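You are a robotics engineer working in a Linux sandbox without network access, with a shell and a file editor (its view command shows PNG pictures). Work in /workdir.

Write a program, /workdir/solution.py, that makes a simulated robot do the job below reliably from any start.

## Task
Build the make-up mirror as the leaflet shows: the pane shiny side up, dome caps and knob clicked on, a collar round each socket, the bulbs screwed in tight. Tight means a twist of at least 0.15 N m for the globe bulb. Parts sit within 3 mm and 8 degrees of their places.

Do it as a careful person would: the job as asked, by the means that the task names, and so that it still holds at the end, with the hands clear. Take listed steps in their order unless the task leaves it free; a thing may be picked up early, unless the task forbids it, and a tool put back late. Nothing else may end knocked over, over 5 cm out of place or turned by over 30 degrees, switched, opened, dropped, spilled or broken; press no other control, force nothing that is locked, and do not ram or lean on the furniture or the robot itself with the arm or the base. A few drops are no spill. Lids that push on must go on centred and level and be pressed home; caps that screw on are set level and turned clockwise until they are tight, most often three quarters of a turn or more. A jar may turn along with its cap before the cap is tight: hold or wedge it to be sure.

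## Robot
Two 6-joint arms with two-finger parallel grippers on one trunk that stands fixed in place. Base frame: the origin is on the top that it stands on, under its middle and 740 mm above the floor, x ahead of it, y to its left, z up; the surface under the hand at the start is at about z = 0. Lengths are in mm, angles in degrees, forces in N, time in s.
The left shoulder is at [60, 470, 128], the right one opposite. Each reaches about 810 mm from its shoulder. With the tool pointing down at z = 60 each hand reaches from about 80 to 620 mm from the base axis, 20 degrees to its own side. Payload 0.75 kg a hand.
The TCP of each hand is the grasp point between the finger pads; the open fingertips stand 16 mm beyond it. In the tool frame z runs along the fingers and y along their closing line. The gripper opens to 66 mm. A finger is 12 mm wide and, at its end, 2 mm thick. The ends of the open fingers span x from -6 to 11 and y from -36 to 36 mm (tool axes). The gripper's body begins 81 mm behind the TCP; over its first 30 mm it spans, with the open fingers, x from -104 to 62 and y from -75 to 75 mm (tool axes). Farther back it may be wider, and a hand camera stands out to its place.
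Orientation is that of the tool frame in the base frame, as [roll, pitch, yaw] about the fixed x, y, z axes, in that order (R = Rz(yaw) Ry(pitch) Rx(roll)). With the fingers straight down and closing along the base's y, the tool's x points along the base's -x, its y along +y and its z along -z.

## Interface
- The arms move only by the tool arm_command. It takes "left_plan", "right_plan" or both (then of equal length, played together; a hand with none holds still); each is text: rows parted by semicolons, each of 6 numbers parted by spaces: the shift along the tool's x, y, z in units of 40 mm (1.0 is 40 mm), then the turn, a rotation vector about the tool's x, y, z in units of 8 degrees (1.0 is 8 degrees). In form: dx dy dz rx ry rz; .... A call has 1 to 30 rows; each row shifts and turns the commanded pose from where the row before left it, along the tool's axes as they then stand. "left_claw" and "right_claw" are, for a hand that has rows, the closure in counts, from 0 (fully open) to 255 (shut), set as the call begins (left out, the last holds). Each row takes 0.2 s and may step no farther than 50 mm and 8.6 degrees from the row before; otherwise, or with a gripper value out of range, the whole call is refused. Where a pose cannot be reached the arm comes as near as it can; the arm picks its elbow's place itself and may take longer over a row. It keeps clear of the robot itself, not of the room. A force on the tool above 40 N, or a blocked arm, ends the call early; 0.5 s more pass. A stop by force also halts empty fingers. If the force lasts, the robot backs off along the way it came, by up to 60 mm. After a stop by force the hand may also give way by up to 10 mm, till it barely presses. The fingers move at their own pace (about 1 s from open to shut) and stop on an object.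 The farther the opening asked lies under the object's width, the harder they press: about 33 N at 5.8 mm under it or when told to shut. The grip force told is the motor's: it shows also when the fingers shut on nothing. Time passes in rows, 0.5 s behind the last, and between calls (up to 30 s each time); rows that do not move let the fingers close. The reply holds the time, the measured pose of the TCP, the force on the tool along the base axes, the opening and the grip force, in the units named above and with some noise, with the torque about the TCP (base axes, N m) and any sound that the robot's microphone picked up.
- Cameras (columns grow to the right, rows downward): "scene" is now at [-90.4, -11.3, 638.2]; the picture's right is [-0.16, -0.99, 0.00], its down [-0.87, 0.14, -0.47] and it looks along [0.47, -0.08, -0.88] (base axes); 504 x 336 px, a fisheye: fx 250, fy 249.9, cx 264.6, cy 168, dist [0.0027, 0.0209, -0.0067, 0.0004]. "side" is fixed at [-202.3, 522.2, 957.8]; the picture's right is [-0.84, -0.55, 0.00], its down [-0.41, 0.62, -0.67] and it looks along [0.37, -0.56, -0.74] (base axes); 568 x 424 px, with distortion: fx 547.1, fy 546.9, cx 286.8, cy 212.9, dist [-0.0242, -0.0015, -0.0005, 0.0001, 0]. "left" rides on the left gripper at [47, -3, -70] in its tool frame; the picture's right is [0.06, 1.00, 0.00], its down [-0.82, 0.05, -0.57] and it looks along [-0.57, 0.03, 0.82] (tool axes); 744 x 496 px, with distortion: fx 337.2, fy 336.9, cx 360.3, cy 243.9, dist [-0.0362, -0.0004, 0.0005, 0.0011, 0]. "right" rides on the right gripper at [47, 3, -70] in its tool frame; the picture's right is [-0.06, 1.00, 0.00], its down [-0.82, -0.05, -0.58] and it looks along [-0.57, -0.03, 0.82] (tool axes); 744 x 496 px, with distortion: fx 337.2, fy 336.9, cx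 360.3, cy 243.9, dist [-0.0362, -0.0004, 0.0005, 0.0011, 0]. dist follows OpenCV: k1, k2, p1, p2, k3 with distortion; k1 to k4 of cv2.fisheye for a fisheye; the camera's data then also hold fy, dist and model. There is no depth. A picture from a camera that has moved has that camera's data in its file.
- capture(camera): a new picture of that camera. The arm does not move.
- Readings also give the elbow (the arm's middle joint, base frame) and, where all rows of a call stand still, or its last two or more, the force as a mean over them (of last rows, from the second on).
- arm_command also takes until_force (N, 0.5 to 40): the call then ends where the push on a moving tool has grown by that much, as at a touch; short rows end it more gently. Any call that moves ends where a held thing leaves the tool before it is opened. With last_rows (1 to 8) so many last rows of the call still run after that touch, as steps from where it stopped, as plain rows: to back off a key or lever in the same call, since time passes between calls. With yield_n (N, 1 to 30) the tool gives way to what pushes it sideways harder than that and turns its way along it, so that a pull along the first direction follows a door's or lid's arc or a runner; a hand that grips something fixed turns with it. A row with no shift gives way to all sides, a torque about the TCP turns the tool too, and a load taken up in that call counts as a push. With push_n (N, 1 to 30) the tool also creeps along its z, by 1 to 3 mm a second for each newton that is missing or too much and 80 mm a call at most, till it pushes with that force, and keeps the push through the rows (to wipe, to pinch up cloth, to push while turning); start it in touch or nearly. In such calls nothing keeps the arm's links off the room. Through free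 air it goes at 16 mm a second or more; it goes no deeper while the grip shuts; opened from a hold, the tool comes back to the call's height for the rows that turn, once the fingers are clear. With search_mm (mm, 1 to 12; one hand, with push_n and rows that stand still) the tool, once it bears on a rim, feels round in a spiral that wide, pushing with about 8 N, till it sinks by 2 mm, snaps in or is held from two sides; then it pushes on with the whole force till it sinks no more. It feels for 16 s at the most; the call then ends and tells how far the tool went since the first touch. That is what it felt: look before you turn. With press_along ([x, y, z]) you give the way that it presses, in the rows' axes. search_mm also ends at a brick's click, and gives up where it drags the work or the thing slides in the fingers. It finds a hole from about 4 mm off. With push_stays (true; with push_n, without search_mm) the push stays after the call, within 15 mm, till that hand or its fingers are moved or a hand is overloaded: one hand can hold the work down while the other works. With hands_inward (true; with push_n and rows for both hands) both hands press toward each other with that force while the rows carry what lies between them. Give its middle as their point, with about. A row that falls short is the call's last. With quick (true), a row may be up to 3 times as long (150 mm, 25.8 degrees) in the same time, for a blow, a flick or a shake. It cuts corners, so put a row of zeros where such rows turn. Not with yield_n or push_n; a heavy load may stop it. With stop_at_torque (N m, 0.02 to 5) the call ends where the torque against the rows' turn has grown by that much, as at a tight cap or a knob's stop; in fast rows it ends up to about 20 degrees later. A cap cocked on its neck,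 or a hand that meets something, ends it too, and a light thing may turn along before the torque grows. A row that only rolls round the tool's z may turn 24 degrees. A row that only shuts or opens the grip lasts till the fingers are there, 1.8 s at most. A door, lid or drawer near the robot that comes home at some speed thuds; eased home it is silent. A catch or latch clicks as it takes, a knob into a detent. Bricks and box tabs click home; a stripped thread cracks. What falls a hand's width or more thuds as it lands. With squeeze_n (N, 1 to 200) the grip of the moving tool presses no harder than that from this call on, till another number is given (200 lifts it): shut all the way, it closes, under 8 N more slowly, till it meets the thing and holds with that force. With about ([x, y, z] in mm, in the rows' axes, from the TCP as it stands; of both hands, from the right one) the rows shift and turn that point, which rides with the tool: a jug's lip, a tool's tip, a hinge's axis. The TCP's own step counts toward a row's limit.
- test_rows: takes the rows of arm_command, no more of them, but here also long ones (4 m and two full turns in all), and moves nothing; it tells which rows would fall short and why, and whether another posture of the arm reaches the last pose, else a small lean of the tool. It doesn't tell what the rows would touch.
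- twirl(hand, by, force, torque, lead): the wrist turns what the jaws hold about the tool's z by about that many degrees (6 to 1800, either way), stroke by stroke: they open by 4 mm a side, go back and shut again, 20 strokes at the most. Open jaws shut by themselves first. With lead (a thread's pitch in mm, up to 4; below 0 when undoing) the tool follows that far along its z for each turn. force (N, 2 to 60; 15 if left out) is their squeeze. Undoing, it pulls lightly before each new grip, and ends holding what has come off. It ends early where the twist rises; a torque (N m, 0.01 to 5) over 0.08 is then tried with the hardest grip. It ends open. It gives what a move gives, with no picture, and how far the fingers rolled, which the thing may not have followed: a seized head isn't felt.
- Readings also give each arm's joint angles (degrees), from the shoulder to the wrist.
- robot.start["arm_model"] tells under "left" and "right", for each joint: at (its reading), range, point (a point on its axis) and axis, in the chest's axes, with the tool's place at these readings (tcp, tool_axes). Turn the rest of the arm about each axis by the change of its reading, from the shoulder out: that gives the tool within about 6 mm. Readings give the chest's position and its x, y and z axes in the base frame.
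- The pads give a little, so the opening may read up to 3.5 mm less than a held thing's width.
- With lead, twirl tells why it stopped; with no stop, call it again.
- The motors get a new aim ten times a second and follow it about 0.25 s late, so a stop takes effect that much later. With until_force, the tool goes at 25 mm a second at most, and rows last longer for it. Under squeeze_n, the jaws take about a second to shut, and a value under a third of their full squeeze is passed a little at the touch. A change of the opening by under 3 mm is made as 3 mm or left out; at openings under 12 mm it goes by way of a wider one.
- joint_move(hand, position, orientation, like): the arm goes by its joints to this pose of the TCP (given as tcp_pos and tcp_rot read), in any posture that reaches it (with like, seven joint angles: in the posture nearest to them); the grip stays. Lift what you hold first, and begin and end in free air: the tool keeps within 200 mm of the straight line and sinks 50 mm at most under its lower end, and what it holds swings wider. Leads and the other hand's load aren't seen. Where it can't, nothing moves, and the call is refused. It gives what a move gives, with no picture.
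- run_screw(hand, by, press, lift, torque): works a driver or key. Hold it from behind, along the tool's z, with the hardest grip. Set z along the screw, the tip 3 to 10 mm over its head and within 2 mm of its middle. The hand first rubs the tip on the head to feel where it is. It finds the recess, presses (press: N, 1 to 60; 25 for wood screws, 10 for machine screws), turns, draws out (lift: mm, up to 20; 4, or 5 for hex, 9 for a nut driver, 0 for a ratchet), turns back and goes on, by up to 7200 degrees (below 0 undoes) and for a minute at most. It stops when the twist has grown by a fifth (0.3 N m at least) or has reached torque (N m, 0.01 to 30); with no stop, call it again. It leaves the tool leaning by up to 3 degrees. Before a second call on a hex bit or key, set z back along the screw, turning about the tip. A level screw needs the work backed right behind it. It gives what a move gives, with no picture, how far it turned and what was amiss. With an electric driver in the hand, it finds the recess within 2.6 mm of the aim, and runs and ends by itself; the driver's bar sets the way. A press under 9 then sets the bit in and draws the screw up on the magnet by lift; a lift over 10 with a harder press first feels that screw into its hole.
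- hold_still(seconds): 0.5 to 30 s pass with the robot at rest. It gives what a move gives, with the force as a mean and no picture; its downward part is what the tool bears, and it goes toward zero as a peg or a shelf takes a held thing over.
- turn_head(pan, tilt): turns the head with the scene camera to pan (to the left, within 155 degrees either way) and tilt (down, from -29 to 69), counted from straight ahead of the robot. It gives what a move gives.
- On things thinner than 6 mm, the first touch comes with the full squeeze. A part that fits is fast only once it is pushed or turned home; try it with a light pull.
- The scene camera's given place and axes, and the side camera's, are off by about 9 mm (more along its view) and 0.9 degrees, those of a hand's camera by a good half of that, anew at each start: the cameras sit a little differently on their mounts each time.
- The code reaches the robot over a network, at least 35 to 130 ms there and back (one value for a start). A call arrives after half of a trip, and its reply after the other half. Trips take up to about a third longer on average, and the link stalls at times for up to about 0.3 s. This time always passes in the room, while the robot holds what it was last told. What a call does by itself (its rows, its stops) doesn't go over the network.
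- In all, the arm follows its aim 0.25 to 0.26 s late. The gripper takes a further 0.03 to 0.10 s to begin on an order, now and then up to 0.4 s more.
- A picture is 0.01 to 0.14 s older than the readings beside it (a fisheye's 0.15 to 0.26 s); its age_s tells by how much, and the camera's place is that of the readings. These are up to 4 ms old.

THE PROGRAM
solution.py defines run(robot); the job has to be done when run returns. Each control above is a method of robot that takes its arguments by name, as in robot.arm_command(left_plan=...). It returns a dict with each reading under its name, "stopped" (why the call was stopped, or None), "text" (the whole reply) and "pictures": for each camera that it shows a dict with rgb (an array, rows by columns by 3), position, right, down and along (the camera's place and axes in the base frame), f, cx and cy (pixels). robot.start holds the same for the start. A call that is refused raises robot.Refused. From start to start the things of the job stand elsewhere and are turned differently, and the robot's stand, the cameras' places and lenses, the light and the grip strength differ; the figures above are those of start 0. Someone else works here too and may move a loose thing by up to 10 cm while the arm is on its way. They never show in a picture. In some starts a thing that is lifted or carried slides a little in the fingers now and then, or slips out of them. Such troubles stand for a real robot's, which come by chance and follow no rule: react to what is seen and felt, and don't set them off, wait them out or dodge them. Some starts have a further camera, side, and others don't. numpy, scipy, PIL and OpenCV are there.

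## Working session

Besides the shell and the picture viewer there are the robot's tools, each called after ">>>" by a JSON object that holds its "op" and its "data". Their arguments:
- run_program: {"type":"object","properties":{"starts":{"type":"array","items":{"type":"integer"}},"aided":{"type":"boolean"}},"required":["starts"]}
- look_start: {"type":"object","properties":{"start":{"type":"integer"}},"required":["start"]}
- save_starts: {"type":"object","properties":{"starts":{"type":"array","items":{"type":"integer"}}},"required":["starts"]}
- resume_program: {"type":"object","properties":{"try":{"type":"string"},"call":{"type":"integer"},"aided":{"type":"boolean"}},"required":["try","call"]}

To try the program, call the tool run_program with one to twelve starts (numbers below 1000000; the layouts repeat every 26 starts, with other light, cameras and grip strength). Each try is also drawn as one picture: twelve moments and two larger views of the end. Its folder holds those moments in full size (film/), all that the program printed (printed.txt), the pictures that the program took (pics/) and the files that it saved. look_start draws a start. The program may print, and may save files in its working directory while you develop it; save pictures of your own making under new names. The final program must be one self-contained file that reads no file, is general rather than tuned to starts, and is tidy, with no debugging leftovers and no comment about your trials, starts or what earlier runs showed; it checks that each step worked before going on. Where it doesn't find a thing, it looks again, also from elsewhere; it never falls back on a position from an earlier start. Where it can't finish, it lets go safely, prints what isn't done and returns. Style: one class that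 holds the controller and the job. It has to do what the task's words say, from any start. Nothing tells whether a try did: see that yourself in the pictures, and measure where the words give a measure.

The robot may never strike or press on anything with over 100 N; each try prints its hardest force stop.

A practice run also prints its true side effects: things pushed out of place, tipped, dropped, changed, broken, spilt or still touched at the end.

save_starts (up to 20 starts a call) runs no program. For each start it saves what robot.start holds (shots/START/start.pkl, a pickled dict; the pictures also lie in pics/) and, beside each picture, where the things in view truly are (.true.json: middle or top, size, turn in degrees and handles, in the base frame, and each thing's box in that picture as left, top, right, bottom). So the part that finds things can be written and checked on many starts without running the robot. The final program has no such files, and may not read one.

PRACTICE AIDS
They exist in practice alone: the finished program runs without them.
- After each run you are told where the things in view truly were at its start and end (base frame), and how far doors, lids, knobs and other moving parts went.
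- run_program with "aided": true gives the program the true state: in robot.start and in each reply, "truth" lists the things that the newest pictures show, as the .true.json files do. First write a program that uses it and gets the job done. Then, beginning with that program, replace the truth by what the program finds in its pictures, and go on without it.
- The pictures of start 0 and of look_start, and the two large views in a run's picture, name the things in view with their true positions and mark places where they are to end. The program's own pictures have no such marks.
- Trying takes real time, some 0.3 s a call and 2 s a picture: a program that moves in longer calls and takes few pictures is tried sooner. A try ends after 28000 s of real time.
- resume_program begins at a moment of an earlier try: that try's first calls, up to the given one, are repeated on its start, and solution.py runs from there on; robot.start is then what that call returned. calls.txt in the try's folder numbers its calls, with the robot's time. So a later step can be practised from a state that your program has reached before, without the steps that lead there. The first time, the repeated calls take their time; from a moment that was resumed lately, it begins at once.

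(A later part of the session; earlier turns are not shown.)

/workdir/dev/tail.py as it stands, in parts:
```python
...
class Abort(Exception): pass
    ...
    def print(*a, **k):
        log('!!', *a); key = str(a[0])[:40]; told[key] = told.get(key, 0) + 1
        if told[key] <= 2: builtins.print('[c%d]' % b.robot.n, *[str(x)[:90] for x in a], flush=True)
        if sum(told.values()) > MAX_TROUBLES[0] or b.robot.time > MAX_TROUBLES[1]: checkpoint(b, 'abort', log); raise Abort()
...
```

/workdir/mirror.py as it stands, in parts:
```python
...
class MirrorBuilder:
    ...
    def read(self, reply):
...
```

```bash
cd /workdir; cat src/g_pane.py; awk '{ if (length>120) a++; if (length>130) b++; if (length>140) c++ } END {print a,b,c}' mirror.py; python - <<'EOF'
import ast,re
s=open('/workdir/mirror.py').read(); t=ast.parse(s)
names=[]
for n in ast.walk(t):
    if isinstance(n,(ast.FunctionDef,ast.ClassDef)): names.append(n.name)
for n in t.body:
    if isinstance(n,ast.Assign):
        for x in ast.walk(n.targets[0]):
            if isinstance(x,ast.Name): names.append(x.id)
print([n for n in set(names) if len(re.findall(r'\b%s\b'%n,s))<2])
for f in ast.walk(t):
    if isinstance(f,ast.FunctionDef):
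        st={x.id for x in ast.walk(f) if isinstance(x,ast.Name) and isinstance(x.ctx,ast.Store)}|{a.arg for a in f.args.args}
        ld={x.id for x in ast.walk(f) if isinstance(x,ast.Name) and isinstance(x.ctx,ast.Load)}
        u=st-ld-{'_','self'}
        if u: print(f.name,u)
EOF
```

```text
    # ---- The pane ----

    def find_pane(self):
        """Look at the pane from above and fit its outline."""
        expected = self.pane if self.pane is not None else self.rest
        if expected is None:
            self.find_large_things()
            raise RuntimeError("the pane is not to be seen")
        arm = self.nearest_arm(expected[:3, 3])
        self.park(self.other(arm))
        view = self.look_at(arm, expected[:3, 3], 340)
        self.observe(view)
        around = self.hiding(view, map(block_points, self.frame_blocks()[:1]), 1)
        rough = search_from_above(around, 1 - 2 * view.masks["green"], REST_TOP + PANE_THICKNESS, PANE_HALF,
                                  bearing(expected[:3, 0]) + np.arange(-45, 45, 5))[0]
        starts = [M @ pose(spin(2, turn)) for M in (expected, lifted(rough, REST_TOP)) for turn in (0, 90)]
        seen = max((fit(view, pane_traces, start, (20, 20, 1, 0, 0, 5), (24, 16, 10, 6, 4, 2, 2)) for start in starts),
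                   key=lambda result: result.count)
        if seen.share < 0.6 or seen.whole < 0.4:
            raise RuntimeError("the pane is not where it was")
        self.pane = self.rest = seen.pose

    @staticmethod
    def taking_poses(hold, pane):
        """Before the pane, with a finger under its edge, and with the fingers about to close on the tilted pane."""
        edge = pane @ hold.edge
        before, under = (pane_hold(edge @ shift(x, 0, -5), hold.slew, hold.flip, 24, OPEN_WIDTH) for x in (-45, 0))
        return np.array([before, under, pane_hold(hinged(edge, hold.half + 42, 16), hold.slew, hold.flip)])

    def over_pins(self, hold, height):
        """The pane's pose, tilted, with its far holes this high over the standoffs."""
        seat = self.frame @ pose(spin(2, hold.turn), np.r_[PANE_SEAT, STANDOFF_TOP + height])
        return hinged(seat @ hold.edge, hold.span, hold.tilt) @ inv(hold.edge)

    def leaving_poses(self, hold):
        """Openings and tool poses that let the pane's near edge slide down the lower finger."""
        edge = self.frame @ pose(spin(2, hold.turn), np.r_[PANE_SEAT, STANDOFF_TOP]) @ hold.edge
        height = min(hold.span * np.sin(np.radians(hold.tilt)), 29)
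        return [(width, pane_hold(edge @ shift(x, 0, z), hold.slew, hold.flip, tilt, width, depth))
                for width, x, z, tilt, depth in ((22, 2, height, 30, 28), (42, 1, 16, 42, 24), (42, -26, 16, 42, 24))]

    def carrying_way(self, arm, grip, start, end):
        """Joint angles that take the pane up, across and down, clear of things; None if there is no such way."""
        blocks, inward = self.obstacles(skip="pane"), unit((arm.base - end)[:3, 3] * (1, 1, 0))
        for up, back in itertools.product((35, 20, 60), (0, 30, 60)):
            top = max(start[2, 3], end[2, 3]) + up
            above = [lifted(M, top - M[2, 3]) for M in (start, end)]
            corners = [start, above[0]] + [pose(at=back * inward) @ M for M in above if back] + [above[1], end]
            way = np.vstack([self.line(arm, a, b) for a, b in zip(corners, corners[1:])])
            if abs(np.diff(way, axis=0)).max() < 20:
                if self.gaps(arm, way[4:], blocks, PANE_THICKNESS, Record(kind=None, grip=grip)).min() > 3:
                    return way
        return None

    def pane_holds(self, arm, slews, places):
        """Ways to hold the pane by an edge, to lift it off its rest and to lower it on the pins, with their costs."""
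        blocks, holds = self.obstacles(skip="pane"), []
        for side, along, slew, flip in itertools.product(range(4), places, slews, (-1, 1)):
            half = PANE_HALF[side % 2]
            hold = Record(arm=arm, edge=pose(spin(2, 90 * side)) @ shift(-half, along, 0), half=half, span=2 * half - 19,
                          slew=slew, flip=flip)
            hold.grip = inv(pane_hold(hold.edge, slew, flip))
            off_balance = abs(hold.grip[0, 3] - 4)
            taking = self.taking_poses(hold, self.pane)
            if off_balance > 45 or np.isnan(self.joints(arm, taking)).any():
                continue
            cost = self.best(arm, taking, blocks, OPEN_WIDTH, up=30).mean() + off_balance / 12 + abs(slew) / 30
            for turn, tilt in itertools.product((0, 180), (10, 13, 16)) if np.isfinite(cost) else []:
                way = Record(**vars(hold), turn=turn, tilt=tilt)
                tool = self.over_pins(way, 7) @ inv(way.grip)
                way.cost = cost + tilt / 3 + self.best(arm, tool[None], blocks, PANE_THICKNESS, up=30)[0]
                for width, tool in self.leaving_poses(way) if np.isfinite(way.cost) else []:
                    way.cost += self.best(arm, tool[None], blocks, width, up=15)[0] / 3
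                holds += [way] * int(np.isfinite(way.cost))
        return holds

    def pane_plan(self):
        for slews, places in (range(-45, 46, 15), (0, -20, 20, -38, 38)), (range(-50, 51, 5), range(-48, 49, 8)):
            holds = [hold for arm in self.arms for hold in self.pane_holds(arm, slews, places)]
            for hold in sorted(holds, key=lambda hold: hold.cost):
                ends = self.taking_poses(hold, self.pane)[-1], self.over_pins(hold, 30) @ inv(hold.grip)
                if self.carrying_way(hold.arm, hold.grip, *ends) is not None:
                    return hold
        raise RuntimeError("no way is found to take the pane to the frame")

    def take_pane(self, hold):
        arm = hold.arm
        self.park(self.other(arm))
        self.travel(arm, self.joints(arm, lifted(self.taking_poses(hold, self.pane)[0], 30)), OPEN_WIDTH)
        seen = fit(self.look(arm), pane_traces, self.pane, (3, 3, 2, 0.2, 0.2, 0.7), (14, 8, 4, 2, 2))
        if seen.share < 0.5:
            raise RuntimeError("the pane is not where it was")
        self.pane = self.rest = flat(seen.pose, seen.pose[2, 3])
        before, under, closing = self.taking_poses(hold, self.pane)
        self.settle(arm, before, (0, 0, 0), 3, 1.5)
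        self.glide(arm, under, pace=0.25)
        self.settle(arm, closing, (0, 0, 0), 2)
        self.set_fingers(arm, 0, squeeze_n=FULL_SQUEEZE)
        if not self.holds(arm, PANE_THICKNESS):
            self.leave_pane(arm, before, under)
            raise RuntimeError("the fingers did not close on the pane")
        arm.held, self.pane = Record(kind=None, grip=hold.grip, hold=hold, origin=self.pane, tries=0), None

    def carry_pane(self, arm, goal):
        way = self.carrying_way(arm, arm.held.grip, self.tool(arm), goal)
        if way is None:
            raise RuntimeError("there is no free way to carry the pane")
        self.drive(arm, way, pace=0.4)

    def return_pane(self, arm):
        """Lay the held pane back on its rest."""
        hold = arm.held.hold
        slid = hold.grip @ inv(arm.held.grip)
        before, under, closing = self.taking_poses(hold, self.rest)
        self.park(self.other(arm))
        self.carry_pane(arm, lifted(closing @ slid, 15))
        self.settle(arm, closing @ slid, (0, 0, 0), 3, 2)
        arm.held, self.pane = None, self.rest
        self.leave_pane(arm, before, under)

    def leave_pane(self, arm, before, under):
        self.set_fingers(arm, OPEN_WIDTH)
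        self.glide(arm, under, pace=0.2)
        self.glide(arm, before)
        self.rise(arm, 40)

    def measure_pane(self, arm, view):
        """Find the held pane against the frame in the other hand's view; gives its pose."""
        if not self.holds(arm):
            raise RuntimeError("the pane has slipped out")
        tool, start = self.tool(arm), self.load_pose(arm)
        view = self.hiding(view, [ball(radius, carry(tool, point)) for *point, radius in gripper_balls(arm.width)], 8)
        seen = best_fit([fit(view, pane_traces, start, (8, 8, 4, 0.03, 0.03, 3), reaches, start)
                         for reaches in ((20, 14, 8, 5, 3, 2, 2), (9, 6, 4, 3, 2, 2), (4, 3, 2, 2))])
        if seen.share < 0.45 or seen.whole < 0.3:
            raise RuntimeError("the pane is not seen well in the fingers")
        outline = carry(seen.pose, np.c_[np.sign(HOLES) * PANE_HALF, np.zeros(4)])
        frame = self.measure_frame(view, [outline])
        arm.held.grip = inv(tool) @ self.frame @ inv(frame) @ seen.pose
        return self.load_pose(arm)

    def set_pane(self, arm):
        """Thread the far holes on their pins while the other hand's camera watches, then let the near edge down."""
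        hold, watcher = arm.held.hold, self.other(arm)
        self.carry_pane(arm, self.over_pins(hold, 30) @ inv(arm.held.grip))
        far = HOLES[carry(inv(hold.edge), np.c_[HOLES, np.zeros(4)])[:, 0] > hold.half]
        far = np.c_[far, np.zeros(2)]
        pins = PIN_TOP - STANDOFF_TOP
        self.pane = self.load_pose(arm)
        try:
            view = self.look_at(watcher, carry(self.over_pins(hold, pins), far.mean(0) * 0.5), 300)
        finally:
            self.pane = None
        for height in pins + 10, pins + 3, pins + 3, pins + 3, pins + 3:
            off = carry(self.measure_pane(arm, view), far) - carry(self.over_pins(hold, pins + 3), far)
            if norm(off[:, :2], axis=1).max() < 0.9 and abs(off[:, 2]).max() < 2:
                break
            self.settle(arm, self.over_pins(hold, height) @ inv(arm.held.grip), carry(arm.held.grip, far.mean(0)), 0.5, 1)
            view = self.look(watcher)
        for _ in range(2):
            self.glide(arm, self.over_pins(hold, pins - 8) @ inv(arm.held.grip), pace=0.05)
        off = carry(self.measure_pane(arm, self.look(watcher)), far) - carry(self.over_pins(hold, pins), far)
        if norm(off[:, :2], axis=1).max() > 3 or off[:, 2].mean() > -1:
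            raise RuntimeError("the pane's holes have missed the pins")
        arm.held, self.pane = None, self.frame @ shift(*PANE_SEAT, STANDOFF_TOP)
        for width, tool in self.leaving_poses(hold):
            self.set_fingers(arm, width)
            self.glide(arm, tool, pace=0.2)
        self.rise(arm, 40)
        self.park(watcher)

    def inspect_pane(self):
        """Look at the pane on the frame; it is fitted if all its holes are down on their studs."""
        arm = self.nearest_arm(self.pane[:3, 3])
        self.park(self.other(arm))
        view = self.look_at(arm, self.on_frame(PANE_SEAT, STANDOFF_TOP), 330, (60, 70, 50, 80, 40))
        seat = self.measure_frame(view) @ shift(*PANE_SEAT, STANDOFF_TOP)
        down = fit(view, pane_traces, seat, (1, 1, 0, 0, 0, 0.5), (5, 3, 2, 2))
        free = best_fit([fit(view, pane_traces, lifted(seat, up), (4, 4, 6, 3, 3, 2), (14, 8, 5, 3, 2, 2)) for up in (0, 7, 14)])
        seen = free if free.count > 1.1 * down.count else down
        if seen.share < 0.55:
            raise RuntimeError("the pane is not seen on the frame")
        holes = np.c_[HOLES, np.zeros(4)]
        if norm(carry(seen.pose, holes) - carry(seat, holes), axis=1).max() > 4:
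            raise RuntimeError("the pane is not down on its standoffs")
        self.pane_fitted = True

    def fit_pane(self):
        """Take one step toward fitting the pane."""
        arm = self.holder()
        if arm and arm.held.tries < 5:
            arm.held.tries += 1
            self.set_pane(arm)
        elif arm:
            self.return_pane(arm)
        elif self.pane is not None and self.pane[2, 3] > STANDOFF_TOP - 5:
            self.inspect_pane()
        else:
            self.find_pane()
            self.take_pane(self.pane_plan())

58 9 1
['run', '__init__']
leaflet_traces {'M', 'view'}
```

```bash
cd /workdir/src; awk '{ if (length>120) print FILENAME":"FNR":"$0 }' *.py | sed 's/^\([a-z]\)_[a-z]*\.py/\1/'
```

```text
a:249:    return (np.sqrt(np.maximum(side, 0) ** 2 + np.maximum(over, 0) ** 2) + np.minimum(np.maximum(side, over), 0)).min(-1)
b:94:    grid = np.stack(np.meshgrid(np.arange(-100, 800, 4.), np.arange(-800, 800, 4.), [height], indexing="ij"), -1)[:, :, 0]
b:117:    inside, border, outside = (np.c_[rim * (BOARD_HALF + beyond), np.full(len(rim), BORDER_TOP)] for beyond in (-9, 5, 24))
b:120:        pink, gold = (cv2.GaussianBlur((2 * view.masks[colour] - 1) * (view.hidden == 0), (0, 0), blur) for colour in ("pink", "gold"))
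b:123:        score = sum(sample(image, project(view, points, poses), 0).sum(1) for image, points in ((pink, inside), (gold, border), (-pink, outside)))
b:293:    return Record(pose=pivot @ twist(x * spread) @ back, count=count, visible=visible, share=count / visible, whole=count / total)
b:325:        for near in (a > 7) & (a < 40) & (b > tip), (a > 3) & (b > 3) & (a + b < tip + 2), (b > 4) & (b < 40) & (a > tip):
c:124:        The joints stick and jump, so the demand is eased from try to try. Corrections that add up mean that it is blocked.
c:159:        balls = [(carry(tool, (0, 0, -25)), 50), (carry(tool, (-20, 0, -105)), 90), (wrist, 55), ((wrist + elbow) / 2, 70)]
c:174:        blocks = self.base_blocks() + self.mast_blocks() + self.rack_blocks() + [block(shift(850, 0, 0), (60, 2000), 2000)]
c:176:            blocks.append(block(self.leaflet @ shift(36, 0, 0), (40, LEAFLET_HALF_WIDTH), LEAFLET_TOP, 6, lean=LEAFLET_LEAN))
c:195:        for places, radius, top in (SOCKETS, 11, SOCKET_TOP), (STUDS, 8, STANDOFF_TOP), (STUDS, 3.5, PIN_TOP), ([SHAFT], 3, SHAFT_TOP):
c:283:        routes += [[start + a, np.r_[start[0], arm.home[1:5], start[5]], np.r_[goal[0], arm.home[1:5], goal[5]], goal + b]
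d:30:        options = [tool_poses(point, carry(arm.mount, aim * distance), np.arange(0, 360, 15), 75 - np.array(downward))[0]
d:56:        ways = [fit(view, lambda v, M: frame_traces(v, M, False), M, (10, 10, 0, 0, 0, 3), (4, 3, 2)).pose for M in ways]
d:73:        self.leaflet = fit(view, leaflet_traces, self.find_leaflet(view, other), (15, 15, 0, 0, 0, 4), (6, 4, 3, 2, 2)).pose
d:75:        rack, score = search_from_above(view, view.masks["wood"] - view.masks["green"], RACK_TOP, RACK_HALF, range(-90, 90, 5))
d:88:        x, y, yaw = (a.ravel() for a in np.meshgrid(np.arange(400, 680, 7), np.arange(-400, 400, 7), np.arange(-8, 9, 4)))
d:96:        bodies += [body for part in self.fitted if part.kind is BULB for body in self.bodies(view, BULB, self.seat_pose(part))]
d:97:        return fit(self.hiding(view, bodies), lambda v, M: frame_traces(v, M, not self.pane_fitted), start, spread, reaches)
d:103:        return best_fit([self.fit_frame(view, search_frame(view, start, spread), (30, 30, 30, 6, 6, 6), (12, 8, 5, 3, 2, 2))
d:104:                         for start, spread in ((self.frame, (15, 15, 15, 4, 4, 4)), (moved, (12, 12, 12, 2.5, 2.5, 2.5)))])
d:170:            arm.base, arm.offset, arm.mount = arm.shoulder @ twist(x[:6]), np.r_[0, x[6:11]], arm.read_mount @ twist(x[11:])
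d:188:        self.rack, self.leaflet = self.follow(view, rack_traces, self.rack), self.follow(view, leaflet_traces, self.leaflet)
d:198:        table = self.hiding(off_pane, bulbs + [block_points(large) for large in self.frame_blocks() + self.rack_blocks()])
d:202:            exposed = in_view(off_pane if part.kind is BULB else table, middle).all() and self.range_of(view, part.pose) < 450
d:224:                again = self.fit_part(view, kind, pose(at=middle - self.middle(old)) @ old.pose, (3, 3, 1, 0, 0, 5), pose(at=middle))
d:286:                for point in self.resting_points(view, (blob["m10"] / blob["m00"], blob["m01"] / blob["m00"]), kind.height / 2):
d:288:                    area = cv2.contourArea(cv2.convexHull(project(view, part_pieces(view, M, kind)[0], M).astype(np.float32)))
d:329:                    globes.append(fit(view, body_traces, pose(at=point), (10, 10, 10, 0, 0, 0), (size / 3 + 2, size / 6 + 2, 3, 2)))
d:340:        bulb = np.maximum(2 * view.masks["white"] - 1, -view.masks["green"] - view.masks["pink"] - 0.2) * (view.hidden == 0)
d:343:        rests += [(RACK_TOP + 42, 0)] * (RACK_TOP in ground) + [(BULB.seated + THREAD_LENGTH, 0)] * (SOCKET_TOP in ground)
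e:13:        return np.nan_to_num(cost + strain, nan=np.inf, posinf=np.inf) + self.effort(arm.q if near is None else near, q) / 4
e:17:        """Tool poses that hold a part between the fingertips, and the tilt of each; more of them where it is cramped."""
e:21:            tools, tilts = tool_poses(part.pose[:3, 3], (3.8, 0, 7), headings, tilts, (0, -12, 12, -22, 22, -30, 30) if cramped else (0,))
e:26:            headings = facing + np.add.outer((0, 90, 180, 270), (0, -12, 12, -24, 24) if cramped else (0, -15, 15)).ravel()
e:27:            tools, tilts = tool_poses(middle, (3.8, 0, 11.7), headings, tilts, (0, -12, 12, -22, 22) if cramped else (0,))
e:45:            extra += np.where(askew < (0.55 if cramped else 0.35), np.maximum(6 - fingers_lowest(tools, width), 0), np.inf)
e:59:                              grip=squared(kind, inv(tools[i]) @ part.pose)) for i in picks), key=lambda grasp: grasp.cost)
e:71:        strays = [obstacle for other in self.loose if other is not part for obstacle in part_blocks(other.kind, other.pose)]
e:93:        """How a part can be laid down from a grip, best first: bulbs lying, others upright, on their side or their top."""
e:103:        usual = tool_poses(np.zeros(3), (3.8, 0, 7 if kind is BULB else 19.5), [0], (32, 44, 56) if kind is BULB else (0, 20, 40))[0]
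e:107:            awkward = np.maximum(reach - 480, 0).sum(0) / 80 + np.maximum(300 - reach, 0).sum(0) / 40 + 30 / np.maximum(room, 1)
e:130:        """The best tool pose in which to lay a held part down at one of these places, with what fitting costs from there.
e:219:        hooks = [hook for arm in self.arms if kind is COLLAR and lean_of(part.pose) < 15 for hook in self.hooks(arm, part)]
e:225:            starts = hooks + [shove for arm in self.arms for shove in self.shoves(arm, part, direction)] if grasp else []
e:254:            seen = self.fit_bulb(view, part.pose[:3, 3]) if kind is BULB else self.track(view, kind, starts, (4, 4, 2, 5, 5, 0))
e:370:        """Joint angles with the held part over its seat, drawn back so that it hides as little of the seat as may be."""
e:432:        seen = best_fit([fit(view, lambda v, M: body_traces(v, M, kind), lifted(home, up), (0.5, 0.5, 2, 1, 1, 0), (6, 4, 3, 2))
f:23:                    cost = 180 - lean_of(tools[0]) + 100 / (j - i) + max(55 - q[0, 2], 0) / 9 + self.effort(arm.q, q).min() / 4
f:34:        seen = best_fit([fit(view, body_traces, lifted(start, up), (2, 2, 4, 0, 0, 0), (10, 6, 3, 2, 2)) for up in (0, -4, -8, 4)])
f:42:        """See from farther off whether a bulb stands in its socket or has fallen; in doubt the socket counts as taken."""
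f:54:        return self.command(arm, np.tile((0, 0, lead * turn / 360 / 40 / count, 0, 0, turn / 8 / count), (count, 1)), **options)
g:60:            hold = Record(arm=arm, edge=pose(spin(2, 90 * side)) @ shift(-half, along, 0), half=half, span=2 * half - 19,
g:158:            self.settle(arm, self.over_pins(hold, height) @ inv(arm.held.grip), carry(arm.held.grip, far.mean(0)), 0.5, 1)
g:179:        free = best_fit([fit(view, pane_traces, lifted(seat, up), (4, 4, 6, 3, 3, 2), (14, 8, 5, 3, 2, 2)) for up in (0, 7, 14)])
z:85:        """After a trouble: get clear, see what is still held, find the frame if it has moved, and look for what is lost."""
z:119:            going = going and self.persist(lambda: self.fit_next(kind), lambda: not self.unfinished(kind), 5 * len(kind.seats) + 12)
```

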